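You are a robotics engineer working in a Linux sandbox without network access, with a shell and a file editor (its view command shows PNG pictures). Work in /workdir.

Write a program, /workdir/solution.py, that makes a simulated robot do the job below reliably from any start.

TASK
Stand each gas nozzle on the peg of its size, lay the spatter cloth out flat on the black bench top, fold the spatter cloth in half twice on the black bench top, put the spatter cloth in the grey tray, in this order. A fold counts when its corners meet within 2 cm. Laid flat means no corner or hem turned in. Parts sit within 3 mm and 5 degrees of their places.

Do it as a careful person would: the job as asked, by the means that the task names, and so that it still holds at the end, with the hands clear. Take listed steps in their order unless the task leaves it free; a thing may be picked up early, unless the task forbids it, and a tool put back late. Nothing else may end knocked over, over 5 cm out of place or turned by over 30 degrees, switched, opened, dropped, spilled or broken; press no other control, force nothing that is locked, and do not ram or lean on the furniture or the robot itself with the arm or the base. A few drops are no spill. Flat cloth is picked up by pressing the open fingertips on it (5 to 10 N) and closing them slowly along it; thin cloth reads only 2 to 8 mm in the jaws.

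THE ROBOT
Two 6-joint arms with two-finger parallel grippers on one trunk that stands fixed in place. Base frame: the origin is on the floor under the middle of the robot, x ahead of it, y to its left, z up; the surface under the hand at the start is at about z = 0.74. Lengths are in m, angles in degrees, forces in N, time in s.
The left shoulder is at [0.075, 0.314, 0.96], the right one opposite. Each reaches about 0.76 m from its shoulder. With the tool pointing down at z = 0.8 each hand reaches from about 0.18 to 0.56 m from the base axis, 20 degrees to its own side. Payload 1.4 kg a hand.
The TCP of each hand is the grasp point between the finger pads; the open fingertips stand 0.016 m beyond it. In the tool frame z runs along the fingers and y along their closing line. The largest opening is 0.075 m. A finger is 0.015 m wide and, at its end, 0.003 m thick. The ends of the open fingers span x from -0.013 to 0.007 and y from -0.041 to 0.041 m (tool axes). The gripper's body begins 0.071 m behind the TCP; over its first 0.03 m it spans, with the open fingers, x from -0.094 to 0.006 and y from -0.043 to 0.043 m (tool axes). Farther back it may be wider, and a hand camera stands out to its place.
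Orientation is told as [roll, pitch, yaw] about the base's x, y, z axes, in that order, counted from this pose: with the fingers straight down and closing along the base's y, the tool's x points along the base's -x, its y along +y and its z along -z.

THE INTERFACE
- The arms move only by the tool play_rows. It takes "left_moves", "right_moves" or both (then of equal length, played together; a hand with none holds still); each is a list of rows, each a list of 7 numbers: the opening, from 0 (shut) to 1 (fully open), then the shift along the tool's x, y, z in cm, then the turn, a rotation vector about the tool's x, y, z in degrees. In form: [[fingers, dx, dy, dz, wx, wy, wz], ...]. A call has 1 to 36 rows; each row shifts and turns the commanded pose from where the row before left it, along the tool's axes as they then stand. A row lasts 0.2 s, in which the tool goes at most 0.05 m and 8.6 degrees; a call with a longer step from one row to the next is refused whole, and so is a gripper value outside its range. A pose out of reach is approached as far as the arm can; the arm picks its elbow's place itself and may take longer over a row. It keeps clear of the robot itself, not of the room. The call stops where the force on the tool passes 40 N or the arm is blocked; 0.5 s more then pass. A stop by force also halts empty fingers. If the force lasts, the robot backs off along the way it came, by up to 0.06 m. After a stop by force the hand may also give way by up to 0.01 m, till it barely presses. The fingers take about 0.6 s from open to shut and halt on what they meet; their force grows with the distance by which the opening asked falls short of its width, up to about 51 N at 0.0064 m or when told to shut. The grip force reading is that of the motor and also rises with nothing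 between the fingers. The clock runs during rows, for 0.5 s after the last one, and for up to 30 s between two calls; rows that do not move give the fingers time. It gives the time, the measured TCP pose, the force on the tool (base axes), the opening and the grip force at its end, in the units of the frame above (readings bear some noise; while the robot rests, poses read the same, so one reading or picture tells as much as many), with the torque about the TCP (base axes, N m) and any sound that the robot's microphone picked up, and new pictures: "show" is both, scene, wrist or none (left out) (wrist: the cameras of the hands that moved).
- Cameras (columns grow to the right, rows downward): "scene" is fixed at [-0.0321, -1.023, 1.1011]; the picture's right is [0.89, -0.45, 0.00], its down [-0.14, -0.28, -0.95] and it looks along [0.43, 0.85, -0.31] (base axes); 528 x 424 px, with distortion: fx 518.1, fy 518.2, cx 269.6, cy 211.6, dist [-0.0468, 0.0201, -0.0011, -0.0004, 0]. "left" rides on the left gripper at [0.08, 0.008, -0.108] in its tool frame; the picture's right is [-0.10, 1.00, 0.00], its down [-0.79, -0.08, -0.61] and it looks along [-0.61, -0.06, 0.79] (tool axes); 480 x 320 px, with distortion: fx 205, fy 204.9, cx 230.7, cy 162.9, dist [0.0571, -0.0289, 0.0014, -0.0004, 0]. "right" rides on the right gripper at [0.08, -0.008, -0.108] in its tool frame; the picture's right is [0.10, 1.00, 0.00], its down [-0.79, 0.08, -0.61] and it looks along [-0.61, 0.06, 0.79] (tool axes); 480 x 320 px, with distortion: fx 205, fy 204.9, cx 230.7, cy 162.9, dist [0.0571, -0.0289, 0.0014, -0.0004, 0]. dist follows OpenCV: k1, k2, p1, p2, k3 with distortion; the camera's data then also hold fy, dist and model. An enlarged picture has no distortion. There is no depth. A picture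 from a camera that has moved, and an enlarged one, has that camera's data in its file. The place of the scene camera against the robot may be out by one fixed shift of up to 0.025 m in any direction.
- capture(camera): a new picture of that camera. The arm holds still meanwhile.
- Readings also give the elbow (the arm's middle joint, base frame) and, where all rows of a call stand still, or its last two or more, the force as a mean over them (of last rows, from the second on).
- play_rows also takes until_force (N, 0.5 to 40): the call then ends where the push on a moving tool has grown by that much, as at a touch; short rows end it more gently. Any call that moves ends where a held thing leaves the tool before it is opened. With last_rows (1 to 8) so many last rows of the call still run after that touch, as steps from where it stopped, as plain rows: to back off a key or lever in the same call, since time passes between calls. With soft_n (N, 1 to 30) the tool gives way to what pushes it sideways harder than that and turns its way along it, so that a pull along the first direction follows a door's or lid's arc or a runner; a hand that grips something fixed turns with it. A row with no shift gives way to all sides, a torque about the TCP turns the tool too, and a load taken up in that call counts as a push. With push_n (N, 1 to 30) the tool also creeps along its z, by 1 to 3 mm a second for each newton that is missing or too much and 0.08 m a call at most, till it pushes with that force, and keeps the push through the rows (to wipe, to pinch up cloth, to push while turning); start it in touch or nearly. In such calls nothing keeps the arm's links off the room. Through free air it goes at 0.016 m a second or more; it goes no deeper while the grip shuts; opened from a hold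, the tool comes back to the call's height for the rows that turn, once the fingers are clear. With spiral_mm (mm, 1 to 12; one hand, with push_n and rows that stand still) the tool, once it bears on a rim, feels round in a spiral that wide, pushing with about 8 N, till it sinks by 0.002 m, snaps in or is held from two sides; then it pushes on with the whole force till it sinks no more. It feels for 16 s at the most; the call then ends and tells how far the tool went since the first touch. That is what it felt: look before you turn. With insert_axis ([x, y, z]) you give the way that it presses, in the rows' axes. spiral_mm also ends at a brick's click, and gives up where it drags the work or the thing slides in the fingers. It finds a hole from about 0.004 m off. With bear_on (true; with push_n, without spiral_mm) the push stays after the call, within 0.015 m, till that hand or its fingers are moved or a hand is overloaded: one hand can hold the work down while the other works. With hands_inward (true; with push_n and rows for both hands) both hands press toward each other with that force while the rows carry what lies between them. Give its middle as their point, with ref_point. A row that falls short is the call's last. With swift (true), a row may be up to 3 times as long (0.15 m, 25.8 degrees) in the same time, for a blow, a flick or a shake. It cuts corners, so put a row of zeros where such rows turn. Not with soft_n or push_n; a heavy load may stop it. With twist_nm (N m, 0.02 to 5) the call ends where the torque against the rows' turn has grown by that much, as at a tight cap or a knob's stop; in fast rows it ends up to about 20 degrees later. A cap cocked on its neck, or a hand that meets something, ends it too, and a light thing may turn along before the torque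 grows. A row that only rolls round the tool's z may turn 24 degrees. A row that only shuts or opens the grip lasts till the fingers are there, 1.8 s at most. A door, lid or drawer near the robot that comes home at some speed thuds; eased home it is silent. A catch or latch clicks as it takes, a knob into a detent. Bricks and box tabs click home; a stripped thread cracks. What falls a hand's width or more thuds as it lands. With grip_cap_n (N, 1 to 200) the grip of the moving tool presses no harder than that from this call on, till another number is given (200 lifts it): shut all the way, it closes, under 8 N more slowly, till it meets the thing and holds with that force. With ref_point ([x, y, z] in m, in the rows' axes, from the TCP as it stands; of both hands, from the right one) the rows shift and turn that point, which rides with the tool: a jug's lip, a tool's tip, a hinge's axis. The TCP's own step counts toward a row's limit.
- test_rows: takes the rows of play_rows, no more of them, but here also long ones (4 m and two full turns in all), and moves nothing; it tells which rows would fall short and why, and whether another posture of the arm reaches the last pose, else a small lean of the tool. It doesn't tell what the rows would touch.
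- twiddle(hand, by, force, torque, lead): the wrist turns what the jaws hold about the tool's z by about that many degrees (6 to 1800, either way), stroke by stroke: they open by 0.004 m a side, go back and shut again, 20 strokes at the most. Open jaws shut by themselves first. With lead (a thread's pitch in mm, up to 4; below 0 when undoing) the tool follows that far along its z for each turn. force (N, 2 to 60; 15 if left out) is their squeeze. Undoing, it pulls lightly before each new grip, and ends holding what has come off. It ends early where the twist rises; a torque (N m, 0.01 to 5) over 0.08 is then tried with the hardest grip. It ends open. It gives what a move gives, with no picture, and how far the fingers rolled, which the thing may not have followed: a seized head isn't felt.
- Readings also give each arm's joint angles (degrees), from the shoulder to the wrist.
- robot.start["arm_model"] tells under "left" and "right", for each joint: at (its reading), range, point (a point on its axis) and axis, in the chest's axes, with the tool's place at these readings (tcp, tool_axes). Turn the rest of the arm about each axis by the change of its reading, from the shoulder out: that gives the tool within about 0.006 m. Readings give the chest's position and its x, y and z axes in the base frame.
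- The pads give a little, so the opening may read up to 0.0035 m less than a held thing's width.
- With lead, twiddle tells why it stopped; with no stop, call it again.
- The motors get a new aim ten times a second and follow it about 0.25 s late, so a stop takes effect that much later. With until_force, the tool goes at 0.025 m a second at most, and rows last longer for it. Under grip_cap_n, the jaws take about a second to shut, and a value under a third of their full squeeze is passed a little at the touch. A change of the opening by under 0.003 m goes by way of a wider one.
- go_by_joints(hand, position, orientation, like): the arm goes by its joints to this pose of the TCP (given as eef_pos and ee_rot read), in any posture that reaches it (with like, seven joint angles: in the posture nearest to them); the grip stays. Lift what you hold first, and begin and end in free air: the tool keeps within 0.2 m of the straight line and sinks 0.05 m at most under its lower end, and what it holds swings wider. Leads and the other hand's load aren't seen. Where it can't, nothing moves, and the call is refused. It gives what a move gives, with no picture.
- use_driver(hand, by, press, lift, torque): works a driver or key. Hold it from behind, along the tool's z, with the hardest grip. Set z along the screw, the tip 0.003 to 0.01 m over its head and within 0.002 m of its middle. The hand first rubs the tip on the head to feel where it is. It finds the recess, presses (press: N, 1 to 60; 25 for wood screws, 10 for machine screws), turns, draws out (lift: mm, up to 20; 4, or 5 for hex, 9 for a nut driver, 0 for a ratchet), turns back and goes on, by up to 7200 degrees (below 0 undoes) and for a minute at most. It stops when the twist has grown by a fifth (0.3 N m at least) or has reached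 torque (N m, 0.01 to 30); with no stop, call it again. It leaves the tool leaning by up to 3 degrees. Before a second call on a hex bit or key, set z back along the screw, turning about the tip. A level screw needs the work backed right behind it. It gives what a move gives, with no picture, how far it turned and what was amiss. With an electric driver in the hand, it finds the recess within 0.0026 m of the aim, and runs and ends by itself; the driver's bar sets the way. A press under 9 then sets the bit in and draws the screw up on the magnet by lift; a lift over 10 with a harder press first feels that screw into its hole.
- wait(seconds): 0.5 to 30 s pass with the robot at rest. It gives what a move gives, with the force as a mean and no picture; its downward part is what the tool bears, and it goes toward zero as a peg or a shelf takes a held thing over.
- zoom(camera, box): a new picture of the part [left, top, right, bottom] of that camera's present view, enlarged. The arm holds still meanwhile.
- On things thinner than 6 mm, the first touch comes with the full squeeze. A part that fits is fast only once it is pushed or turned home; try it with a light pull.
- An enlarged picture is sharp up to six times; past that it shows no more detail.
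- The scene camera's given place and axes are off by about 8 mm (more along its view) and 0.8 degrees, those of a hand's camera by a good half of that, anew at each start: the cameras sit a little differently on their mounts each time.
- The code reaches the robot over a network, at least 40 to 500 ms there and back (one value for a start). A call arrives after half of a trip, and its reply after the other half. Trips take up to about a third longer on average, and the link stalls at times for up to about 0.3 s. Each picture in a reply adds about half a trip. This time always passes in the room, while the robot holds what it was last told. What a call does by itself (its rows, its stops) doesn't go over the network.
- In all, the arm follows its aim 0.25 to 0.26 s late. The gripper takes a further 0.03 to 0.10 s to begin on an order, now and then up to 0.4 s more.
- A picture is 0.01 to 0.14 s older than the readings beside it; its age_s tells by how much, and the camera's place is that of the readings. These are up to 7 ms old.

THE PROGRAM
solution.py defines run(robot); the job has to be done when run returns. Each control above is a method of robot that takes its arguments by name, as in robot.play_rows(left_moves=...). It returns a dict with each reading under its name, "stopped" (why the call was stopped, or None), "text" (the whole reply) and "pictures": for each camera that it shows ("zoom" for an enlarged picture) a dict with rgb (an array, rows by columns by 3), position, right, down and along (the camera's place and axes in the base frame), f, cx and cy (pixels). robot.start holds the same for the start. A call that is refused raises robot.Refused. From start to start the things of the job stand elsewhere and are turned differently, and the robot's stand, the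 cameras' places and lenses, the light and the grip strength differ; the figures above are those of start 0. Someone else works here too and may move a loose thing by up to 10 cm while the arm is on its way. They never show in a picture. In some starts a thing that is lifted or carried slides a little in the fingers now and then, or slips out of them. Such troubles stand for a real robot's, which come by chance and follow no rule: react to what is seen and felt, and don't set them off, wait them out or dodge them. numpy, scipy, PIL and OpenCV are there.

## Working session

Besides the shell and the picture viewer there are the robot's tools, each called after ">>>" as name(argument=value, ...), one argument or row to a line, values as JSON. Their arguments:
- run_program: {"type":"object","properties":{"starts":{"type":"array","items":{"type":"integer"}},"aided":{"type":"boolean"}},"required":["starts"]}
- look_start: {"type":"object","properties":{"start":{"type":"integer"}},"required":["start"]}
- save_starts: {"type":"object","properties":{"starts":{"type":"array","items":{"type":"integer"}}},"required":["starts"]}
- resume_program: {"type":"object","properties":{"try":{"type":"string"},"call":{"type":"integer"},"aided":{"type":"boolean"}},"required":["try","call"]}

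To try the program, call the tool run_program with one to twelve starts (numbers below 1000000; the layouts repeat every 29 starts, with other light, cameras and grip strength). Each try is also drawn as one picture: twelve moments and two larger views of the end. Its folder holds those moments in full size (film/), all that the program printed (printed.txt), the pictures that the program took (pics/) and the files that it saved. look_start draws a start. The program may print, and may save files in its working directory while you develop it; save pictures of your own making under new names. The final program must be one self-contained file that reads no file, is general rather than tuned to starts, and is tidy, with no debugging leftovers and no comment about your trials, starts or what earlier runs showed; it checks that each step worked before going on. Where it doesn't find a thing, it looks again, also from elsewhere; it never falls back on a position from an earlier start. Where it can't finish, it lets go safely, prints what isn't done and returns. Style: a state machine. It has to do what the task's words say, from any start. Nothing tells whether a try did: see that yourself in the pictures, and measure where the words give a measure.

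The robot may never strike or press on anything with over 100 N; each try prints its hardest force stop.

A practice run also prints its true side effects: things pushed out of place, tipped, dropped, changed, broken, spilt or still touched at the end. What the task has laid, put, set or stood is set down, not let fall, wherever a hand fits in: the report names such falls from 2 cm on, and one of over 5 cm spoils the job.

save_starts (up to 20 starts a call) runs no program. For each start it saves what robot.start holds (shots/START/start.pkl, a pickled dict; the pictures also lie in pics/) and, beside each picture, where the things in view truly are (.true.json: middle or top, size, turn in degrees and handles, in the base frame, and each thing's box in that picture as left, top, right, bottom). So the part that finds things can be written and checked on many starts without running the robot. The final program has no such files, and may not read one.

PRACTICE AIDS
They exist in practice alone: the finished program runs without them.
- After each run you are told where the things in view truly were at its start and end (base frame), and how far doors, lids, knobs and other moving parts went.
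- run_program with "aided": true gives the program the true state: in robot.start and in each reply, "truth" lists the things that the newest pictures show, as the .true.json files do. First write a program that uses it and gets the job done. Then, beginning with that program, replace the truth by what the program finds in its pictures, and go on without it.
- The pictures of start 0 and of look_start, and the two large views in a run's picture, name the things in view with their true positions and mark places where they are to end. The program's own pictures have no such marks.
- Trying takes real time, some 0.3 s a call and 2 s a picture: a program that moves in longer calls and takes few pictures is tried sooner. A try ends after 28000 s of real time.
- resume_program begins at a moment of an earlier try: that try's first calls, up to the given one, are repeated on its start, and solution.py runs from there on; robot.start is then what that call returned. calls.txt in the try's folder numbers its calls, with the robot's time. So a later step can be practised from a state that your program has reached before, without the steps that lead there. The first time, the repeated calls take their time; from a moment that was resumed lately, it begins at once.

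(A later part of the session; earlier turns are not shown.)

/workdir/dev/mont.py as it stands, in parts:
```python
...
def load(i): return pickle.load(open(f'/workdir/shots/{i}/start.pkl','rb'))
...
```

```bash
cd /workdir; cat src/20_vision.py
```

```text
# ---------------------------------------------------------------- pictures

class View:
    """An undistorted picture with the place (p) and axes (R) of its camera."""

    def __init__(self, picture):
        self.f = float(picture['f'])
        self.centre = np.array([picture['cx'], picture['cy']], float)
        self.p = np.array(picture['position'], float)
        axes = np.array([picture['right'], picture['down'], picture['along']]).T
        self.R = Rotation.from_matrix(axes).as_matrix()
        self.rgb = np.ascontiguousarray(picture['rgb'])
        self.size = np.array(self.rgb.shape[1::-1])
        if 'dist' in picture:
            ideal = np.array([[self.f, 0, self.centre[0]], [0, self.f, self.centre[1]], [0, 0, 1]])
            real = ideal.copy()
            real[1, 1] = picture.get('fy', self.f)
            maps = cv2.initUndistortRectifyMap(real, np.array(picture['dist'], float), None, ideal,
                                               tuple(self.size), cv2.CV_32FC1)
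            self.rgb = cv2.remap(self.rgb, *maps, cv2.INTER_CUBIC, borderMode=cv2.BORDER_REPLICATE)
        red, green, blue = cv2.split(cv2.GaussianBlur(self.rgb.astype(np.float32), (0, 0), 0.8))
        warmth = (red - blue) / (red + blue + 20)
        self.light = np.log(red + green + blue + 30)
        grey = (np.abs(warmth) < 0.2) & (self.light < 6.1)
        self.warmth = warmth - (np.median(warmth[grey]) if grey.sum() > 2000 else 0.0)
        self.redness = (red - green) / (red + green + 20)
        self.hidden = np.zeros(self.light.shape, np.uint8)

    def moved(self, change):
        view = copy.copy(self)
        view.p, view.R = self.p + change[:3], turn(change[3:]) @ self.R
        return view

    def local(self, points):
        return (np.atleast_2d(points) - self.p) @ self.R

    def flatten(self, local):
        return self.f * local[:, :2] / np.maximum(local[:, 2:], 1e-3) + self.centre

    def pixels(self, points):
        return self.flatten(self.local(points))

    def on_plane(self, pixels, z):
        pixels = np.atleast_2d(pixels)
        rays = np.c_[(pixels - self.centre) / self.f, np.ones(len(pixels))] @ self.R.T
        return self.p + rays * (z - self.p[2]) / np.minimum(rays[:, 2:], -1e-3)

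    def shows(self, points, margin=2):
        pixels = self.pixels(points)
        inside = ((pixels >= margin) & (pixels < self.size - 1 - margin)).all(1)
        cells = pixels[inside].round().astype(int)
        inside[inside] = self.hidden[cells[:, 1], cells[:, 0]] == 0
        return inside

    def from_above(self, image, grid, z):
        """The image on a level plane, and where on that plane it is really seen."""
        points = grid.points(z)
        pixels = self.pixels(points).astype(np.float32).reshape(*grid.shape, 2)
        return (cv2.remap(image, pixels, None, cv2.INTER_LINEAR),
                self.shows(points).reshape(grid.shape))


class Grid:
    """A map of the bench: rows run along x, columns along y."""

    def __init__(self, low, high, step):
        self.low, self.step = np.array(low[:2], float), step
        self.shape = tuple(np.ceil((np.array(high[:2]) - self.low) / step).astype(int))

    def points(self, z):
        cells = np.indices(self.shape).reshape(2, -1).T
        return np.c_[self.place(cells), np.full(len(cells), z)]

    def place(self, cells):
        return self.low + np.asarray(cells) * self.step

    def cell(self, places):
        return (np.asarray(places)[..., :2] - self.low) / self.step


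def outline(view, vertices, R, t, gap):
    """Points along the outline of a convex body, with their outward normals in the picture."""
    local = vertices @ R.T + t
    ahead = local[:, 2] > 0.03
    if ahead.sum() < 3:
        return np.zeros((0, 3)), np.zeros((0, 2))
    vertices, local = vertices[ahead], local[ahead]
    pixels = view.flatten(local)
    first = cv2.convexHull(pixels.astype(np.float32), returnPoints=False).ravel()
    second = np.roll(first, -1)
    sides = pixels[second] - pixels[first]
    lengths = np.linalg.norm(sides, axis=1) + 1e-9
    ends = np.r_[0, np.cumsum(lengths)]
    along = np.arange(0, ends[-1], gap)
    side = np.searchsorted(ends, along, 'right') - 1
    share = (along - ends[side]) / lengths[side]
    near, far = local[first[side], 2], local[second[side], 2]
    share = (share * near / (share * near + (1 - share) * far))[:, None]
    points = vertices[first[side]] * (1 - share) + vertices[second[side]] * share
    return points, sides[side][:, ::-1] * [1, -1] / lengths[side, None]


def seek_edges(image, pixels, normals, reach, least):
    """The steepest fall of the image along each normal, and whether it is a real edge."""
    steps = np.arange(-reach - 1, reach + 1.01, 0.5)
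    line = pixels[:, None] + steps[None, :, None] * normals[:, None]
    values = map_coordinates(image, [line[..., 1], line[..., 0]], order=1, mode='nearest')
    fall = -2 * np.gradient(values, axis=1)
    best = np.argmax(fall[:, 2:-2] * (1 - 0.3 * (steps[2:-2] / reach) ** 2), axis=1) + 2
    before, peak, after = (fall[np.arange(len(best)), best + k] for k in (-1, 0, 1))
    fine = np.clip((before - after) / (2 * (before - 2 * peak + after) - 1e-9), -1, 1)
    return pixels + (steps[best] + fine / 2)[:, None] * normals, peak > least


def robust_steps(misfit, x, sigma, scale):
    """Gauss-Newton steps with a prior at zero; also gives the information in the data."""
    for _ in range(2):
        errors = misfit(x)
        slopes = np.array([(misfit(x + 1e-5 * e) - errors) / 1e-5 for e in np.eye(len(x))])
        weighted = slopes / (scale ** 2 + errors ** 2) / 8
        information = weighted @ slopes.T
        x = x - np.linalg.solve(information + np.diag(sigma ** -2.0),
                                weighted @ errors + x / sigma ** 2)
    return x, information


class Fit:
    """Pulls a model onto the edges of a picture.

    parts: (vertices, image, least edge, gap in pixels, top of the usable outline) each;
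    placing(x) gives the model's turn and shift in the camera's axes.
    """

    def __init__(self, view, parts, placing, sigma, reaches, x=None):
        sigma = np.array(sigma, float)
        self.x = np.zeros(len(sigma)) if x is None else x
        self.information = np.zeros((len(sigma),) * 2)
        self.hits, self.share, self.part_hits, self.spread = 0, 0.0, np.zeros(len(parts)), np.inf
        for reach in reaches:
            R, t = placing(self.x)
            found = [self.edges(view, part, R, t, reach) for part in parts]
            points, normals, edges, real = (np.concatenate(column) for column in zip(*found))
            if real.sum() < 6:
                return

            def misfit(x, use=real):
                R, t = placing(x)
                return ((view.flatten(points[use] @ R.T + t) - edges[use]) * normals[use]).sum(1)

            self.x, self.information = robust_steps(misfit, self.x, sigma, max(0.5, reach / 5))
        errors = np.abs(misfit(self.x, slice(None)))
        close = real & (errors < 0.7 + view.f / 1200)
        self.hits, self.share = int(close.sum()), float(close.mean())
        self.spread = float(np.where(real, np.minimum(errors, reach), reach).mean())
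        borders = np.cumsum([len(part[0]) for part in found])[:-1]
        self.part_hits = np.array([part.sum() for part in np.split(close, borders)])

    @staticmethod
    def edges(view, part, R, t, reach):
        vertices, image, least, gap, top = part
        points, normals = outline(view, vertices, R, t, gap)
        local = points @ R.T + t
        keep = view.shows(local @ view.R.T + view.p) & (points[:, 2] <= top)
        if not keep.any():
            return np.zeros((0, 3)), np.zeros((0, 2)), np.zeros((0, 2)), np.zeros(0, bool)
        edges, real = seek_edges(image, view.flatten(local[keep]), normals[keep], reach, least)
        return points[keep], normals[keep], edges, real


# ---------------------------------------------------------------- the fingers in the picture

def finger_outline(opening):
    """Points on the outline of both fingertips and the way it runs there (tool axes)."""
    corners = np.array([[0.0065, 0.0063, -0.008], [0.0065, 0.0023, 0.014], [0.0065, 0, 0.014],
                        [-0.005, 0, 0.014], [-0.0248, 0, -0.011]]) + [0, opening / 2, 0]
    points, ways = [], []
    for side in (-1, 1):
        chain = corners * [1, side, 1]
        for start, end, count in zip(chain, chain[1:], (10, 3, 5, 8)):
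            points += [start + (k + 0.5) / count * (end - start) for k in range(count)]
            ways += [(end - start) * side] * count
    return np.array(points), np.array(ways)


def finger_shift(view, light, R, t, opening):
    """How far the fingers lie from where the camera's nominal mount would put them."""
    points, ways = finger_outline(opening)

    def pixels(points):
        return view.flatten(points @ R.T + t)

    runs = pixels(points + 0.01 * ways) - pixels(points)
    normals = runs[:, ::-1] * [-1, 1] / np.linalg.norm(runs, axis=1)[:, None]
    down, right = np.gradient(light)
    trials = np.mgrid[-14:15, -14:15, -14:15:2].reshape(3, -1).T / 1000
    cells = pixels((points + trials[:, None]).reshape(-1, 3)).round().astype(int)
    columns, rows = cells.reshape(len(trials), -1, 2).transpose(2, 0, 1)
    rise = right[rows, columns] * normals[:, 0] + down[rows, columns] * normals[:, 1]
    shift = trials[np.clip(rise, -0.05, 0.12).sum(1).argmax()]
    for _ in range(3):
        edges, real = seek_edges(-light, pixels(points + shift), normals, 2, 0.02)

        def misfit(x):
            return ((pixels(points + x) - edges) * normals).sum(1)[real]

        shift, _ = robust_steps(misfit, shift, np.full(3, 0.005), 0.2)
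    return shift, (np.abs(misfit(shift)) < 0.6).sum() / len(points)


def gripper_bodies(opening):
    """Convex pieces that cover the fingers and the gripper's body (tool axes)."""
    lower = np.array([[0.007, 0, 0.016], [0.007, 0.003, 0.016], [-0.007, 0, 0.016],
                      [0.007, 0.008, -0.012], [-0.028, 0, -0.012], [-0.028, 0.004, -0.012]])
    upper = np.array([[0.008, 0, -0.06], [0.008, 0.029, -0.06], [-0.075, 0, -0.06],
                      [-0.075, 0.012, -0.06], [0.006, 0.022, -0.08], [-0.09, 0, -0.075]])
    pieces = [lower, np.vstack([lower[3:], [[0.007, 0, -0.012]], upper])]
    body = np.array([[x, y, z] for x in (-0.094, 0.008) for y in (-0.05, 0.05)
                     for z in (-0.068, -0.1)])
    return [(piece + [0, opening / 2, 0]) * [1, side, 1]
            for piece in pieces for side in (-1, 1)] + [body]


# ---------------------------------------------------------------- the peg strip

PLATE_BODY = np.array([[x, y, z] for x in np.linspace(-PLATE[0] / 2, PLATE[0] / 2, 36)
                       for y in (-PLATE[1] / 2, PLATE[1] / 2) for z in (0, PLATE[2])])
PEG_HEADS = [np.vstack([ring(size / 2000 - 0.00035, PLATE[2] + PEG_HEIGHT - 0.0019, x),
                        ring(size / 2000 - 0.00125, PLATE[2] + PEG_HEIGHT, x)])
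             for size, x in PEG_X.items()]


class Strip:
    """Where the peg strip lies; its own x runs from the smallest peg to the largest."""

    def __init__(self, x, y, yaw):
        self.pose = np.array([x, y, yaw])
        self.p, self.R = np.array([x, y, BENCH]), turn(UP * yaw)

    def point(self, x, y=0.0, z=0.0):
        return self.p + self.R @ [x, y, z]

    def seat(self, size):
        return self.point(PEG_X[size], 0.0, PLATE[2])

    def covers(self, point, margin=0.0):
        return bool((np.abs((point - self.p) @ self.R)[:2] < PLATE[:2] / 2 + margin).all())

    def fit(self, view, sigma, reaches, x=None):
        """Fits the correction of the camera's pose that puts the strip on its picture."""
        view = copy.copy(view)
        brown = cv2.dilate((view.warmth > 0.22).astype(np.uint8), np.ones((7, 7)))
        view.hidden = view.hidden | brown
        parts = [(PLATE_BODY, -view.warmth, 0.012, 8, 1.0)]
        parts += [(head, view.warmth, 0.012, 3, 1.0) for head in PEG_HEADS]

        def placing(x):
            back = (turn(x[3:]) @ view.R).T
            return back @ self.R, back @ (self.p - view.p - x[:3])

        return Fit(view, parts, placing, np.repeat(sigma, 3), reaches, x)

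    def search(self, view, sigma):
        """Like fit, for a camera whose pose may be degrees out."""
        starts = [np.r_[0, 0, 0, x, y, 0] * sigma[1] for x in (-1, 0, 1) for y in (-1, 0, 1)]
        fits = [self.fit(view, sigma, (14, 9, 6, 4, 2), x) for x in starts]
        return max(fits, key=lambda fit: fit.hits)


def spot_strip(view):
    """A rough place of the strip: the best match of a blue bar in the view from above."""
    grid = Grid(view.p[:2] - 0.55, view.p[:2] + 0.55, 0.005)
    warmth, seen = view.from_above(view.warmth, grid, BENCH + PLATE[2])
    redness, _ = view.from_above(view.redness, grid, BENCH + PLATE[2])
    light, _ = view.from_above(view.light, grid, BENCH + PLATE[2])
    blue = (seen & (warmth < -0.06) & (redness < -0.04) & (light > 5.0)).astype(np.float32)
    plain = (seen & (np.abs(warmth) < 0.06)).astype(np.float32)
    offsets = np.stack(np.mgrid[-42:43, -42:43], -1) * grid.step
    best = (0.0, None)
    for yaw in range(-90, 90, 6):
        x, y = np.abs(offsets @ direction(yaw)), np.abs(offsets @ across(direction(yaw)))
        bar = (x < PLATE[0] / 2) & (y < PLATE[1] / 2)
        rim = (x < PLATE[0] / 2 + 0.02) & (y < PLATE[1] / 2 + 0.02) & ~bar
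        kernel = (bar / bar.sum() - rim / rim.sum()).astype(np.float32)
        match = cv2.filter2D(blue - 0.3 * plain, -1, kernel, borderType=cv2.BORDER_CONSTANT)
        if match.max() > best[0]:
            place = grid.place(np.unravel_index(match.argmax(), grid.shape))
            best = (match.max(), Strip(*place, np.radians(yaw)))
    return best[1] if best[0] > 0.3 else None


# ---------------------------------------------------------------- nozzles

def nozzle_radius(size):
    return size / 2000 + 0.0033


def nozzle_height(size):
    return 0.024 + 0.0009 * size


def nozzle_rings(size):
    """Foot, shoulder, neck and mouth of a nozzle, and the bore in its mouth."""
    radius, height = nozzle_radius(size), nozzle_height(size)
    neck = 0.48 * radius + 0.0015
    body = np.vstack([ring(radius - 0.0004, 0.0), ring(radius, 0.39 * height),
                      ring(neck, height - 0.003), ring(neck - 0.0009, height)])
    return body, ring(0.342 * radius, height)


class Nozzle:
    """A nozzle as fitted to a picture: the middle of its foot (p) and its axis."""

    def __init__(self, view, size, p, axis, sigma, reaches):
        body, bore = nozzle_rings(size)
        parts = [(body, view.warmth, 0.02, 2.5, nozzle_height(size) - 0.0035)]
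        if unit(view.p - p) @ axis > 0.25:
            parts.append((bore, -view.light, 0.06, 2.5, 1.0))
        axes = Rotation.align_vectors([axis], [UP])[0].as_matrix()
        middle = UP * nozzle_height(size) / 2
        centre = p + axes @ middle

        def placing(x):
            R = turn(x[3:]) @ axes
            return view.R.T @ R, view.R.T @ (centre + x[:3] - R @ middle - view.p)

        fit = Fit(view, parts, placing, sigma, reaches)
        self.size, self.axis = size, turn(fit.x[3:]) @ axis
        self.centre = centre + fit.x[:3]
        self.p = self.centre - self.axis * middle[2]
        self.share, self.hits, self.spread = fit.share, fit.hits, fit.spread
        self.detail = view.f / length(self.centre - view.p)

    @property
    def upright(self):
        return self.axis[2] > 0.9


def brown_spots(view):
    """Places on the bench where something of a nozzle's colour and bulk is seen."""
    brown = (view.warmth > 0.15) & (view.redness > 0.08) & (view.hidden == 0)
    brown = cv2.morphologyEx(brown.astype(np.uint8), cv2.MORPH_OPEN, np.ones((3, 3)))
    count, labels, boxes, middles = cv2.connectedComponentsWithStats(brown)
    spots = []
    for k in range(1, count):
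        place = view.on_plane(middles[k], BENCH + 0.015)[0]
        distance = length(place - view.p)
        area = boxes[k, 4] * (view.local(place)[0, 2] / view.f) ** 2
        dark = np.median(view.light[labels == k]) < 5.8
        if distance < 0.55 and 0.00006 < area < 0.0035 and dark:
            spots.append(place)
    return spots


def standing_nozzle(view, place, z=BENCH, sizes=SIZES):
    """The best fit of an upright nozzle near this place."""
    reach = np.clip(0.007 * view.f / length(place - view.p), 4, 30)
    sigma = [0.01, 0.01, 0.001, 0.005, 0.005, 0.005]
    reaches = (reach, reach * 0.6, max(2.5, reach * 0.3), 2.5)
    fits = [Nozzle(view, size, at(place, z), UP, sigma, reaches) for size in sizes]
    return min(fits, key=lambda nozzle: nozzle.spread if nozzle.hits > 8 else np.inf)
```

```bash
cd /workdir; cat src/30_arm.py; cat dev/base.py
```

```text
# ---------------------------------------------------------------- arms

class Chain:
    """The kinematics of one arm."""

    def __init__(self, model, chest):
        self.moving = [k for k, axis in enumerate(model['axis']) if length(axis) > 0.5]
        self.rest = np.radians(model['at'])[self.moving]
        self.low, self.high = np.radians(model['range'])[self.moving].T
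        self.points = np.array(model['point'])[self.moving] + chest
        self.axes = np.array([unit(model['axis'][k]) for k in self.moving])
        self.tcp = np.array(model['tcp']) + chest
        self.tool = Rotation.from_matrix(np.array(model['tool_axes']).T).as_matrix()
        self.shoulder = self.points[0]

    def forward(self, joints):
        R, t, axes, points = np.eye(3), np.zeros(3), [], []
        for axis, point, angle in zip(self.axes, self.points, joints - self.rest):
            axes.append(R @ axis)
            points.append(R @ point + t)
            step = turn(axis * angle)
            R, t = R @ step, t + R @ (point - step @ point)
        p = R @ self.tcp + t
        return p, R @ self.tool, np.vstack([np.cross(axes, p - np.array(points)).T, np.array(axes).T])

    def solve(self, p, R):
        """Joint angles for this pose and whether they reach it."""
        azimuth = heading(p - self.shoulder)
        swing = np.radians([azimuth, azimuth - heading(np.cross(R[:, 1], UP))])
        joints = np.radians([0.0, 30.0, 90.0, 50.0, 90.0, 0.0])
        joints[0] = swing[0] * self.axes[0, 2]
        joints[5] = swing[1] * self.axes[0, 2]
        previous = np.inf
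        for count in range(25):
            now, axes, jacobian = self.forward(joints)
            error = np.r_[p - now, 0.2 * cv2.Rodrigues(R @ axes.T)[0].ravel()]
            if length(error) < 5e-4 or (count > 5 and length(error) > 0.97 * previous):
                break
            previous = length(error)
            jacobian[3:] *= 0.2
            step = np.linalg.solve(jacobian.T @ jacobian + 2e-5 * np.eye(6), jacobian.T @ error)
            joints = np.clip(joints + step * min(1.0, 0.5 / np.abs(step).max()), self.low, self.high)
        return joints, length(error) < 5e-4

    def reaches(self, p, R):
        """Whether the pose lies in reach with some room to every limit."""
        joints, solved = self.solve(p, R)
        room = np.minimum(joints - self.low, self.high - joints).min()
        return solved and room > np.radians(4) and joints[2] > np.radians(32)


class Arm:
    """One arm with its camera. Poses are the true ones, as far as they are known."""

    SIGMA = np.r_[[0.02] * 6, [0.004] * 3, [0.025] * 3, [0.001] * 3, [0.012] * 3]

    def __init__(self, link, name):
        start = link.robot.start
        self.link, self.name = link, name
        self.side = 1 if name == 'left' else -1
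        self.chain = Chain(link.model[name], np.array(start['chest position']))
        self.grip = min(1.0, self.width / FULL_OPENING)
        self.offsets = np.zeros(len(self.SIGMA))  # of the joints, in base axes, in tool axes
        self.shift = np.zeros(3)  # of the fingers against the camera
        p, R = self.reading()
        self.lens = View(link.picture(name))
        self.mount_p, self.mount_R = R.T @ (self.lens.p - p), R.T @ self.lens.R

    def value(self, key):
        return self.link.reading[f'{self.name}_{key}']

    @property
    def width(self):
        return self.value('gripper_width')

    def reading(self):
        return np.array(self.value('eef_pos')), from_angles(*self.value('ee_rot'))

    def joints(self):
        return np.radians(self.value('joint angles'))[self.chain.moving]

    def error_basis(self, joints):
        _, R, jacobian = self.chain.forward(joints)
        return np.hstack([jacobian, np.eye(6), np.kron(np.eye(2), R)])

    def pose(self):
        p, R = self.reading()
        error = self.error_basis(self.joints()) @ self.offsets
        return p + error[:3], turn(error[3:]) @ R

    def as_read(self, p, R):
        error = self.error_basis(self.chain.solve(p, R)[0]) @ self.offsets
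        return p - error[:3], turn(-error[3:]) @ R

    def rows(self, path, step=0.04, count=None):
        """Rows through the poses (p, R, grip) of a path; count fixes the rows of each leg."""
        rows, (p, R) = [], self.reading()
        for goal_p, goal_R, grip in path:
            goal_p, goal_R = self.as_read(np.asarray(goal_p, float), goal_R)
            swing = turn_vector(R.T @ goal_R)
            number = count or int(max(1, np.ceil(length(goal_p - p) / step),
                                      np.ceil(np.degrees(length(swing)) / 7.5)))
            for k in range(number):
                shift = (R @ turn(swing * k / number)).T @ (goal_p - p) * 100 / number
                rows.append([grip, *shift, *np.degrees(swing / number)])
            p, R = goal_p, goal_R
        return rows

    def play(self, rows, **options):
        return self.link.play({self: rows}, **options)

    def move(self, p, R=None, grip=None, step=0.04, within=0.012, tries=3):
        """Goes straight to a pose, and on until it is there; tells whether it got there."""
        R = self.pose()[1] if R is None else R
        grip = self.grip if grip is None else grip
        for _ in range(tries):
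            self.play(self.rows([(p, R, grip)], step))
            now_p, now_R = self.pose()
            if length(now_p - p) < within and length(turn_vector(now_R.T @ R)) < 0.02 + 3 * within:
                return True
        return False

    def travel(self, p, R, grip=None, height=0.87):
        """Goes to a pose in free air, by way of a safe height."""
        grip = self.grip if grip is None else grip
        now_p, now_R = self.pose()
        path = []
        if now_p[2] < height - 0.015:
            path.append((at(now_p, height), now_R, self.grip))
        start_yaw, end_yaw = (heading(np.cross(axes[:, 1], UP)) for axes in (now_R, R))
        if abs(start_yaw - end_yaw) > 120:
            middle = at((now_p + p) / 2, max(height, (now_p[2] + p[2]) / 2))
            path.append((middle, pointing((start_yaw + end_yaw) / 2, 10), grip))
        if p[2] < height - 0.015:
            path.append((at(p, height), R, grip))
        self.play(self.rows(path + [(p, R, grip)], 0.045))
        return length(self.pose()[0] - p) < 0.012 or self.move(p, R, grip, tries=2)

    def set_grip(self, opening, **options):
        return self.play([[opening / FULL_OPENING, 0, 0, 0, 0, 0, 0]], **options)

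    def park(self):
        place = self.chain.shoulder + [0.17, 0.15 * self.side, 0]
        self.travel(at(place, 0.96), pointing(25 * self.side), 1.0, height=0.9)

    def leaning(self, p, R, lean):
        """The axes R leant away from the shoulder, which lengthens the reach."""
        outward = unit(at(p - self.chain.shoulder, 0))
        return turn(np.cross(outward, UP) * np.radians(lean)) @ R

    def viewpoint(self, target, distance, yaw, lowest=0.86):
        """A pose in reach from which the camera sees the target above the fingers."""
        sight = self.mount_p + self.mount_R @ unit([0.0, -0.42, 1.0]) * distance
        options = [(lean, off) for lean in (0, 8, 16, 24, 32, 40, 48, -10)
                   for off in (0, 15, -15, 30, -30, 50, -50)]
        for lean, off in sorted(options, key=lambda o: abs(o[0]) + 0.6 * abs(o[1])):
            R = self.leaning(target, pointing(yaw + off), lean)
            p = target - R @ sight
            p = at(p, max(p[2], lowest))
            if self.chain.reaches(p, R):
                return p, R
        return None

    def look_at(self, target, distance, yaw):
        pose = self.viewpoint(target, distance, yaw)
        if pose is None:
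            return None
        self.travel(*pose, grip=1.0)
        return self.look()

    def look(self, around=None, margin=0.0):
        """A picture, enlarged to the given points if there are any."""
        box = None
        if around is not None:
            lens = copy.copy(self.lens)
            p, R = self.pose()
            lens.p, lens.R = p + R @ (self.mount_p - self.shift), R @ self.mount_R
            pixels = np.clip(lens.pixels(around), 0, lens.size)
            pad = 2 * margin * lens.f / max(0.08, lens.local(around)[:, 2].mean())
            size = lens.size * np.clip(((np.ptp(pixels, axis=0) + pad) / lens.size).max(), 0.2, 0.9)
            corner = np.clip((pixels.min(0) + pixels.max(0) - size) / 2, 0, lens.size - size)
            box = [int(value) for value in (*corner, *(corner + size))]
        view = View(self.link.picture(self.name, box))
        view.read_R = view.R @ self.mount_R.T
        view.read_p = view.p - view.read_R @ self.mount_p
        view.arm, view.basis, view.opening = self, self.error_basis(self.joints()), self.width
        return self.placed(view)

    def placed(self, view):
        """The view with its camera where it is now believed to have been."""
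        error = view.basis @ self.offsets
        view.tool_p, view.tool_R = view.read_p + error[:3], turn(error[3:]) @ view.read_R
        view.p = view.tool_p + view.tool_R @ (self.mount_p - self.shift)
        view.R = view.tool_R @ self.mount_R
        view.hidden = np.zeros_like(view.hidden)
        for body in gripper_bodies(view.opening):
            pixels = view.pixels(body @ view.tool_R.T + view.tool_p).round().astype(np.int32)
            cv2.fillConvexPoly(view.hidden, cv2.convexHull(pixels), 1)
        return view

    def find_fingers(self, views):
        """Measures how the camera sits on its mount from views with the fingers open."""
        light = np.mean([view.light for view in views], axis=0)
        shift, share = finger_shift(views[0], light, self.mount_R.T, -self.mount_R.T @ self.mount_p,
                                    views[0].opening)
        if share > 0.6:
            self.shift = shift
        return share > 0.6


class Link:
    """The calls to the robot and its latest readings."""

    def __init__(self, robot):
        self.robot, self.reading = robot, robot.start
        self.model = robot.start['arm_model']

    def picture(self, camera, box=None):
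        if box is None:
            return self.robot.capture(camera=camera)['pictures'][camera]
        return self.robot.zoom(camera=camera, box=box)['pictures']['zoom']

    def play(self, moves, **options):
        """Plays the rows of one or both arms; tells why they were stopped, if they were."""
        for first in range(0, len(next(iter(moves.values()))), 36):
            part = {arm: [[float(value) for value in row] for row in rows[first:first + 36]]
                    for arm, rows in moves.items()}
            self.reading = self.robot.play_rows(
                **{f'{arm.name}_moves': rows for arm, rows in part.items()}, **options)
            for arm, rows in part.items():
                arm.grip = rows[-1][0]
            if self.reading['stopped']:
                return self.reading['stopped']
        return None

    def wait(self, seconds):
        self.reading = self.robot.wait(seconds=seconds)


class Calibration:
    """Estimates the strip's place and both arms' offsets from all views of the strip."""

    LOOSENESS = np.diag(np.r_[[0.0012] * 3, [0.004] * 3] ** 2)

    def __init__(self, arms, strip):
        self.arms, self.first, self.strip = arms, strip, strip
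        self.equations = []

    def add(self, view, fit):
        """Takes in a fit of the strip to a view that its arm has just placed."""
        arm, count = view.arm, len(Arm.SIGMA)
        to_tool = lever(view.tool_p - view.p)
        from_tool = np.linalg.inv(to_tool)
        information = from_tool.T @ fit.information @ from_tool
        information = np.linalg.solve(np.eye(6) + information @ self.LOOSENESS, information)
        sliding = lever(view.tool_p - self.strip.p)[:, [0, 1, 5]]
        row = np.zeros((6, 2 * count + 3))
        row[:, count * self.arms.index(arm):][:, :count] = view.basis
        row[:, -3:] = -sliding
        seen = (to_tool @ fit.x + view.basis @ arm.offsets
                - sliding @ (self.strip.pose - self.first.pose))
        self.equations.append((row, information, seen))
        sigma = np.r_[Arm.SIGMA, Arm.SIGMA, 0.05, 0.05, 0.2]
        matrix = np.diag(sigma ** -2) + sum(a.T @ w @ a for a, w, _ in self.equations)
        state = np.linalg.solve(matrix, sum(a.T @ w @ b for a, w, b in self.equations))
        for arm, offsets in zip(self.arms, state[:-3].reshape(2, count)):
            arm.offsets = offsets
        self.strip = Strip(*(self.first.pose + state[-3:]))
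import numpy as np, cv2, pickle, time
from scipy.spatial.transform import Rotation as Rot
from scipy.optimize import least_squares
DOWN=np.diag([-1.,1,-1])
def rot(rpy): return Rot.from_euler('xyz',rpy,degrees=True).as_matrix()@DOWN
def rpy(R): return Rot.from_matrix(R@DOWN).as_euler('xyz',degrees=True)
def tool(yaw,tilt=0.,roll=0.): return rot([roll,-tilt,yaw])
def rvm(v): return Rot.from_rotvec(v).as_matrix()
def mrv(R): return Rot.from_matrix(R).as_rotvec()
class Kin:
    def __init__(s,m,chest):
        k=[i for i,a in enumerate(m['axis']) if np.linalg.norm(a)>.5]
        s.k=k; s.at=np.radians(m['at'])[k]; s.rng=np.radians(m['range'])[k]
        s.pt=np.array(m['point'])[k]+chest; s.ax=np.array(m['axis'])[k]; s.ax/=np.linalg.norm(s.ax,axis=1)[:,None]
        s.p0=np.array(m['tcp'])+chest; s.R0=Rot.from_matrix(np.array(m['tool_axes']).T).as_matrix()
    def fk(s,q):
        R=np.eye(3);t=np.zeros(3);A=[];P=[]
        for a,p,d in zip(s.ax,s.pt,q-s.at):
            A.append(R@a);P.append(R@p+t)
            Q=cv2.Rodrigues(a*d)[0]; t=t+R@(p-Q@p); R=R@Q
        p=R@s.p0+t;A=np.array(A)
        return p,R@s.R0,np.vstack([np.cross(A,p-np.array(P)).T,A.T])
    def ik(s,p,R,q=None):
        if q is None:
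            d=p-s.pt[0]; q=np.radians([0,40,80,60,90,0.]); q[0]=np.arctan2(d[1],d[0])*s.ax[0,2]
        q=q.copy()
        for i in range(60):
            pp,RR,J=s.fk(q); e=np.r_[p-pp,.2*cv2.Rodrigues(R@RR.T)[0].ravel()]; J[3:]*=.2
            if np.linalg.norm(e)<2e-4: return q,True
            dq=np.linalg.solve(J.T@J+1e-5*np.eye(6),J.T@e); dq*=min(1,.3/np.abs(dq).max())
            q=np.clip(q+dq,s.rng[:,0],s.rng[:,1])
        return q,False
def plan(p0,R0,path,step=.03,turn=7.):
    """path: list of (p,R,grip[,n])"""
    out=[]
    for w in path:
        p1,R1,g=w[:3]
        rv=mrv(R0.T@R1)
        n=w[3] if len(w)>3 else int(max(1,np.ceil(np.linalg.norm(p1-p0)/step),np.ceil(np.degrees(np.linalg.norm(rv))/turn)))
        R=R0
        for i in range(n):
            out.append([float(x) for x in [g,*(R.T@(p1-p0)/n*100),*np.degrees(rv/n)]]); R=R@rvm(rv/n)
        p0,R0=p1,R1
    return out
class Bot:
    def __init__(s,robot):
        s.robot=robot; s.r=robot.start; s.log=[]
        s.g={h:(1. if s.r[h+'_gripper_width']>.07 else 0. if s.r[h+'_gripper_width']<.02 else s.r[h+'_gripper_width']/.075) for h in('left','right')}
        s.truth=s.r.get('truth')
    def pose(s,h): return np.array(s.r[h+'_eef_pos']),rot(s.r[h+'_ee_rot'])
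    def take(s,r):
        if 'time_s' in r:
            s.r=r
            x={k:v for k,v in r.items() if not k.startswith(('left_','right_','chest','time_s','text','truth','pictures','stopped')) and 'joints allow' not in k}
            if x: print('   note',x)
        if r.get('truth'): s.truth=r['truth']
        return r
    def thing(s,n):
        for t in s.truth:
            if t['name'].startswith(n): return t
    def play(s,moves,**kw):
        n=len(next(iter(moves.values())))
        for i in range(0,n,36):
            r=s.take(s.robot.play_rows(**{h+'_moves':m[i:i+36] for h,m in moves.items()},**kw))
            if r['stopped']: print('  stopped:',r['stopped']); break
        for h,m in moves.items(): s.g[h]=m[-1][0]
        return r
    def go(s,h,p,R=None,g=None,step=.03,**kw):
        p0,R0=s.pose(h)
        return s.play({h:plan(p0,R0,[(np.array(p,float),R0 if R is None else R,s.g[h] if g is None else g)],step)},**kw)
    def go2(s,T,step=.03,g=None,**kw):
        n=max(len(plan(*s.pose(h),[(np.array(p,float),R,0)],step)) for h,(p,R) in T.items())
        return s.play({h:plan(*s.pose(h),[(np.array(p,float),R,s.g[h] if g is None else g,n)]) for h,(p,R) in T.items()},**kw)
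    def say(s,h,t=''):
        r=s.r; print(t,h,r['time_s'],r[h+'_eef_pos'],r[h+'_ee_rot'],'F',r[h+'_ft_force'],'w',r[h+'_gripper_width'],r[h+'_finger_force'],flush=True)
    def pic(s,cam,box=None,tag=''):
        r=s.robot.capture(camera=cam) if box is None else s.robot.zoom(camera=cam,box=[int(b) for b in box])
        s.take(r); p=r['pictures'][cam if box is None else 'zoom']
        s.log.append(dict(p,cam=cam,box=box,tag=tag,state={k:v for k,v in s.r.items() if k not in('pictures','text','arm_model')},truth=s.truth))
        return p
    def save(s): pickle.dump(s.log,open('log.pkl','wb'))
def project(p,X):
    C=np.array([p['right'],p['down'],p['along']]); x=(np.atleast_2d(X)-p['position'])@C.T
    u=x[:,:2]/x[:,2:]
    if 'dist' in p:
        k1,k2,p1,p2,k3=p['dist']; r2=(u**2).sum(1); a,b=u.T; f=1+k1*r2+k2*r2**2+k3*r2**3
        u=np.c_[a*f+2*p1*a*b+p2*(r2+2*a*a),b*f+p1*(r2+2*b*b)+2*p2*a*b]
    return u*[p['f'],p.get('fy',p['f'])]+[p['cx'],p['cy']]
def cl(b,t=''):
    c=b.thing('spatter'); print('   cloth',t,c['own_corners'],c['lies_open'],c['top_z'],{k:v for k,v in c.items() if k not in('own_corners','lies_open','top_z','corners','name','centre','box')},round(time.time()-T0),flush=True); return np.array(c['own_corners'])
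T0=time.time()
def pinch(b,h,p,R,op=.04,n=8,f=7):
    b.go(h,np.r_[p[:2],.80],R,op/.075); b.go(h,np.r_[p[:2],.768],R,step=.015); b.say(h,'above')
    g=op/.075
    b.play({h:[[g,0,0,0,0,0,0]]*6},push_n=f); b.say(h,'pressed')
    b.play({h:[[g*(1-(i+1)/n),0,0,0,0,0,0] for i in range(n)]+[[0,0,0,0,0,0,0]]*2},push_n=f); b.say(h,'closed')
```

View /workdir/start0/pics/000_scene.png

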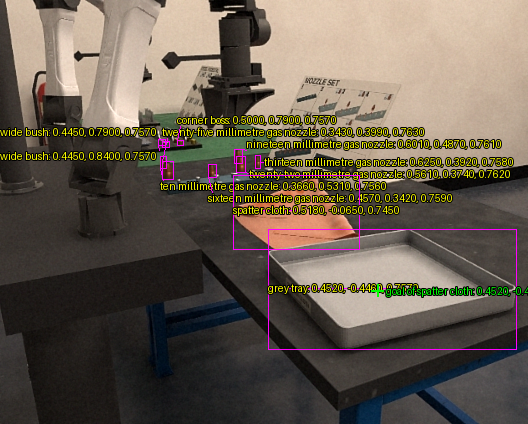

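```bash
cd /workdir; cat dev/e3.py; cat dev/m.py; cat dev/last.sh; cat dev/mont.py; ls runs/008_start7 runs/008_start7/film; python -c "
import json;print(json.dumps(json.load(open('shots/0/pics/'+sorted(__import__('os').listdir('shots/0/pics'))[0])))[:100])"; ls shots/0 shots/0/pics; python - <<'E'
import pickle
d=pickle.load(open('/workdir/runs/008_start7/log.pkl','rb'))
for t in d[0]['truth']: print(t)
E
```

```text
def run(robot):
    b=Bot(robot); bx,by=b.thing('black')['top'][:2]; S=np.array([bx-.13,by+.29,.74])
    K={h:Kin(robot.start['arm_model'][h],np.array(robot.start['chest position'])) for h in('left','right')}
    rs=np.random.RandomState(3)
    b.go('right',[.25,-.3,.97])
    for h,N in(('left',16),('right',9)):
        n=0
        while n<N:
            if h=='left': p=np.array([rs.uniform(.25,min(.55,bx-.05)),S[1]+rs.uniform(-.3,.15),rs.uniform(.83,.95)])
            else: p=np.array([rs.uniform(.25,.5),S[1]+rs.uniform(-.4,-.1),rs.uniform(.83,.95)])
            R=tool(rs.uniform(-80,80),rs.uniform(-10,30))
            q,ok=K[h].ik(p,R)
            if not ok or (np.minimum(q-K[h].rng[:,0],K[h].rng[:,1]-q)<.1).any() or q[2]<.6: continue
            c=p+R@[.08,0,-.108]; X=S+np.outer(np.linspace(-.14,.14,6),[1,0,0]); C=R@np.array([[0,1,0],[-.79,0,-.61],[-.61,0,.79]]).T
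            x=(X-c)@C; u=x[:,:2]/x[:,2:]
            vis=(x[:,2]>0)&(np.abs(u[:,0])<1)&(u[:,1]>-.75)&(u[:,1]<.05)
            if vis.sum()<3: continue
            n+=1
            b.go(h,(b.pose(h)[0]+p)/2*[1,1,0]+[0,0,.92],b.pose(h)[1]@rvm(mrv(b.pose(h)[1].T@R)/2),step=.045); b.go(h,p,R,step=.045); b.say(h)
            b.pic(h); U=project(b.log[-1],X[vis]); lo=U.min(0)-35; hi=U.max(0)+35; w=max(hi[0]-lo[0],1.5*(hi[1]-lo[1])); w=min(w,300); m=(lo+hi)/2
            l=np.clip(m[0]-w/2,0,480-w); t=np.clip(m[1]-w/3,0,320-w/1.5)
            b.pic(h,[l,t,l+w,t+w/1.5])
        if h=='left':
            for p,R in(([S[0]-.03,S[1]-.03,.82],tool(60,25)),([S[0]+.03,S[1]-.03,.82],tool(60,25))):
                b.go(h,[*p[:2],.9],R); b.go(h,p,R); b.pic(h,tag='close'); b.pic(h,[150,30,310,137],tag='close')
            b.go(h,[.3,.5,.95],tool(0)); b.go(h,[.15,.58,.95],tool(30))
    b.save()
#!/usr/bin/env python3
# usage: m.py out cols scale files...
import sys,cv2,os
sys.path.insert(0,'/workdir/dev')
from mont import mont,label
out,cols,sc=sys.argv[1],int(sys.argv[2]),float(sys.argv[3])
mont([label(cv2.imread(f)[...,::-1],os.path.basename(f)[:-4]) for f in sys.argv[4:]],cols,f'/workdir/view/{out}.png',sc)
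#!/bin/bash
# last.sh cols scale [skip]
d=$(ls -d /workdir/runs/*_start* | tail -1); cd $d/pics; /workdir/dev/m.py a $1 $2 $(ls *.png | tail -n +${3:-4})
import pickle,sys,numpy as np,cv2
def load(i): return pickle.load(open(f'/workdir/shots/{i}/start.pkl','rb'))
def mont(ims,cols,path,scale=1):
    h=max(i.shape[0] for i in ims); w=max(i.shape[1] for i in ims)
    rows=(len(ims)+cols-1)//cols
    M=np.zeros((rows*h,cols*w,3),np.uint8)
    for k,i in enumerate(ims):
        if i.ndim==2: i=np.dstack([i]*3)
        M[k//cols*h:k//cols*h+i.shape[0],k%cols*w:k%cols*w+i.shape[1]]=i
    if scale!=1: M=cv2.resize(M,None,fx=scale,fy=scale,interpolation=cv2.INTER_AREA if scale<1 else cv2.INTER_CUBIC)
    cv2.imwrite(path,M[...,::-1])
def label(im,t,col=(255,255,0)):
    im=np.ascontiguousarray(im).copy(); cv2.putText(im,str(t),(5,20),0,0.7,col,2); return im
if __name__=='__main__':
    for a,(lo,hi) in enumerate([(0,12),(12,24)]):
        mont([label(load(i)['pictures']['scene']['rgb'],i) for i in range(lo,hi)],4,f'/workdir/view/scenes{a}.png',0.9)
runs/008_start7:
calls.txt
film
film.png
log.pkl
pics
printed.txt
solution.py

runs/008_start7/film:
00_0s.png
01_5s.png
02_17s.png
03_22s.png
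04_34s.png
05_39s.png
06_52s.png
07_58s.png
08_70s.png
09_75s.png
10_87s.png
11_91s.png
{"position": [0.1518, 0.5068, 1.0713], "right": [0.0941, 0.9955, 0.0114], "down": [0.7895, -0.0815, 
shots/0:
pics
start.pkl

shots/0/pics:
000_left.json
000_left.png
000_left.true.json
000_right.json
000_right.png
000_right.true.json
000_scene.json
000_scene.png
000_scene.true.json
{'name': 'ten millimetre gas nozzle', 'centre': [0.244, 0.352, 0.756], 'size': [0.017, 0.017, 0.033], 'yaw': -46.0, 'tilt': 0, 'foot_top_z': [0.74, 0.773]}
{'name': 'thirteen millimetre gas nozzle', 'centre': [0.499, 0.365, 0.758], 'size': [0.02, 0.02, 0.036], 'yaw': 28.0, 'tilt': 0, 'foot_top_z': [0.74, 0.776]}
{'name': 'sixteen millimetre gas nozzle', 'centre': [0.296, 0.468, 0.759], 'size': [0.023, 0.023, 0.038], 'yaw': -110.0, 'tilt': 0, 'foot_top_z': [0.74, 0.778]}
{'name': 'nineteen millimetre gas nozzle', 'centre': [0.531, 0.294, 0.761], 'size': [0.026, 0.026, 0.041], 'yaw': -95.0, 'tilt': 0, 'foot_top_z': [0.74, 0.781]}
{'name': 'twenty-two millimetre gas nozzle', 'centre': [0.297, 0.315, 0.762], 'size': [0.029, 0.029, 0.044], 'yaw': -102.0, 'tilt': 0, 'foot_top_z': [0.74, 0.784]}
{'name': 'twenty-five millimetre gas nozzle', 'centre': [0.361, 0.326, 0.763], 'size': [0.032, 0.032, 0.046], 'yaw': 100.0, 'tilt': 0, 'foot_top_z': [0.74, 0.786]}
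{'name': 'spatter cloth', 'centre': [0.41, -0.058, 0.745], 'corners': [[0.421, -0.264, 0.746], [0.598, 0.147, 0.757], [0.568, 0.15, 0.756], [0.269, -0.274, 0.741]], 'top_z': 0.768, 'own_corners': [[0.373, -0.088, 0.744], [0.269, -0.274, 0.741], [0.296, -0.144, 0.742], [0.598, 0.147, 0.757]], 'lies_open': 0.52}
{'name': 'black bench top', 'top': [0.5, -0.08, 0.74], 'size': [1.18, 0.68], 'yaw': -90.0}
{'name': 'grey tray', 'top': [0.374, -0.487, 0.744], 'size': [0.254, 0.274], 'yaw': -98.0}
{'name': 'grey tray', 'centre': [0.374, -0.487, 0.757], 'size': [0.27, 0.29, 0.035], 'yaw': -98.0, 'tilt': 0, 'foot_top_z': [0.74, 0.775]}
{'name': 'nozzle leaflet', 'centre': [0.687, 0.283, 0.873], 'size': [0.42, 0.193, 0.265], 'yaw': -96.0, 'tilt': 0, 'foot_top_z': [0.74, 1.005]}
```

```bash
cd /workdir; python - <<'E'
import sys; sys.path.insert(0,'dev')
from mont import load
import numpy as np, json
for i in (0,1,5,21):
    d=load(i); m=d['arm_model']['left']; print(i,m['at'],m['point'][0],m['tcp'],d['chest position'])
for i in range(29):
    T={}
    for c in('scene','left','right'):
        j=json.load(open(f'shots/{i}/pics/000_{c}.true.json'))
        j=j if isinstance(j,list) else j.get('things',j)
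        for t in j: T.setdefault(t['name'],t)
    c=T.get('spatter cloth'); b=T['black bench top']['top'][:2]
    print(i,b,np.round(np.array(c['own_corners'])[:,:2],2).tolist() if c else None, T['grey tray'].get('top',T['grey tray'].get('centre'))[:2] if 'grey tray' in T else None,T['grey tray']['yaw'] if 'grey tray' in T else None)
E
head -5 runs/008_start7/calls.txt
```

```text
0 [-42.68, 4.65, 0.0, 103.71, 71.32, 90.58, -42.52] [0.06, 0.3, -0.0409] [0.2311, 0.5005, 0.0027] [-0.0, -0.0001, 0.9599]
1 [-46.49, 1.84, 0.0, 95.43, 82.4, 90.61, -46.23] [0.06, 0.3, -0.0409] [0.2078, 0.5044, 0.0523] [-0.0, 0.0002, 0.9601]
5 [-41.92, 4.35, 0.0, 103.83, 71.64, 90.65, -41.64] [0.06, 0.3, -0.0409] [0.2322, 0.4965, 0.0037] [0.0001, -0.0, 0.96]
21 [-56.47, 2.38, 0.0, 105.78, 71.41, 90.69, -56.35] [0.06, 0.3, -0.0409] [0.1714, 0.5379, 0.0044] [-0.0, 0.0001, 0.9602]
0 [0.6, -0.03] [[0.48, -0.1], [0.38, -0.28], [0.4, -0.15], [0.69, 0.15]] [0.452, -0.446] -95.0
1 [0.55, 0.02] [[0.4, 0.01], [0.31, -0.18], [0.32, -0.05], [0.59, 0.27]] [0.436, -0.385] -109.0
2 [0.55, -0.03] [[0.38, -0.05], [0.29, -0.24], [0.31, -0.11], [0.57, 0.21]] [0.408, -0.443] -104.0
3 [0.6, 0.07] [[0.48, 0.05], [0.39, -0.15], [0.41, -0.02], [0.66, 0.31]] [0.519, -0.32] -85.0
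4 [0.5, 0.02] [[0.3, 0.02], [0.2, -0.17], [0.23, -0.04], [0.51, 0.26]] [0.437, -0.366] -95.0
5 [0.6, -0.03] [[0.42, -0.07], [0.31, -0.25], [0.34, -0.12], [0.65, 0.15]] [0.469, -0.455] -95.0
6 [0.6, 0.07] [[0.41, 0.06], [0.28, -0.12], [0.32, 0.01], [0.65, 0.27]] [0.451, -0.37] -90.0
7 [0.5, -0.08] [[0.37, -0.09], [0.27, -0.27], [0.3, -0.14], [0.6, 0.15]] [0.374, -0.487] -98.0
8 [0.6, 0.07] [[0.41, 0.03], [0.28, -0.14], [0.33, -0.02], [0.66, 0.24]] [0.537, -0.31] -82.0
9 [0.6, 0.02] [[0.44, 0.03], [0.34, -0.16], [0.37, -0.03], [0.66, 0.27]] [0.552, -0.376] -103.0
10 [0.6, -0.03] [[0.4, -0.07], [0.27, -0.24], [0.32, -0.11], [0.65, 0.14]] [0.508, -0.455] -92.0
11 [0.6, -0.08] [[0.46, -0.11], [0.34, -0.28], [0.38, -0.16], [0.71, 0.1]] [0.495, -0.458] -91.0
12 [0.6, -0.08] [[0.47, -0.12], [0.38, -0.32], [0.4, -0.18], [0.65, 0.14]] [0.535, -0.498] -88.0
13 [0.6, 0.12] [[0.46, 0.08], [0.33, -0.1], [0.37, 0.03], [0.71, 0.28]] [0.465, -0.275] -101.0
14 [0.5, 0.02] [[0.31, 0.0], [0.19, -0.18], [0.23, -0.05], [0.54, 0.22]] [0.422, -0.388] -93.0
15 [0.5, -0.03] [[0.32, -0.08], [0.21, -0.27], [0.24, -0.14], [0.52, 0.18]] [0.316, -0.401] -89.0
16 [0.6, 0.02] [[0.42, 0.01], [0.32, -0.18], [0.34, -0.05], [0.61, 0.27]] [0.45, -0.38] -72.0
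17 [0.55, -0.08] [[0.37, -0.08], [0.25, -0.26], [0.28, -0.13], [0.6, 0.14]] [0.437, -0.46] -85.0
18 [0.55, -0.03] [[0.42, -0.04], [0.29, -0.2], [0.34, -0.08], [0.67, 0.17]] [0.466, -0.441] -82.0
19 [0.55, 0.02] [[0.4, -0.01], [0.26, -0.17], [0.32, -0.05], [0.67, 0.18]] [0.449, -0.389] -92.0
20 [0.55, -0.03] [[0.41, -0.06], [0.27, -0.22], [0.32, -0.1], [0.66, 0.14]] [0.451, -0.444] -88.0
21 [0.6, 0.12] [[0.48, 0.12], [0.35, -0.06], [0.39, 0.07], [0.73, 0.32]] [0.555, -0.311] -92.0
22 [0.5, 0.02] [[0.37, -0.02], [0.25, -0.19], [0.29, -0.06], [0.6, 0.21]] [0.382, -0.388] -92.0
23 [0.6, 0.07] [[0.4, 0.04], [0.31, -0.16], [0.33, -0.02], [0.6, 0.29]] [0.537, -0.304] -82.0
24 [0.6, -0.03] [[0.46, -0.07], [0.35, -0.25], [0.38, -0.12], [0.69, 0.16]] [0.484, -0.429] -70.0
25 [0.55, -0.08] [[0.36, -0.09], [0.21, -0.24], [0.27, -0.12], [0.62, 0.1]] [0.392, -0.486] -76.0
26 [0.5, -0.08] [[0.35, -0.13], [0.23, -0.3], [0.27, -0.18], [0.59, 0.09]] [0.376, -0.462] -82.0
27 [0.55, -0.13] [[0.41, -0.16], [0.31, -0.35], [0.33, -0.22], [0.62, 0.08]] [0.384, -0.504] -87.0
28 [0.6, 0.02] [[0.47, -0.02], [0.4, -0.23], [0.4, -0.09], [0.62, 0.26]] [0.488, -0.378] -104.0
1 2.2 s play_rows
2 3.6 s play_rows
3 5.0 s play_rows
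4 5.0 s capture
5 5.2 s zoom
```

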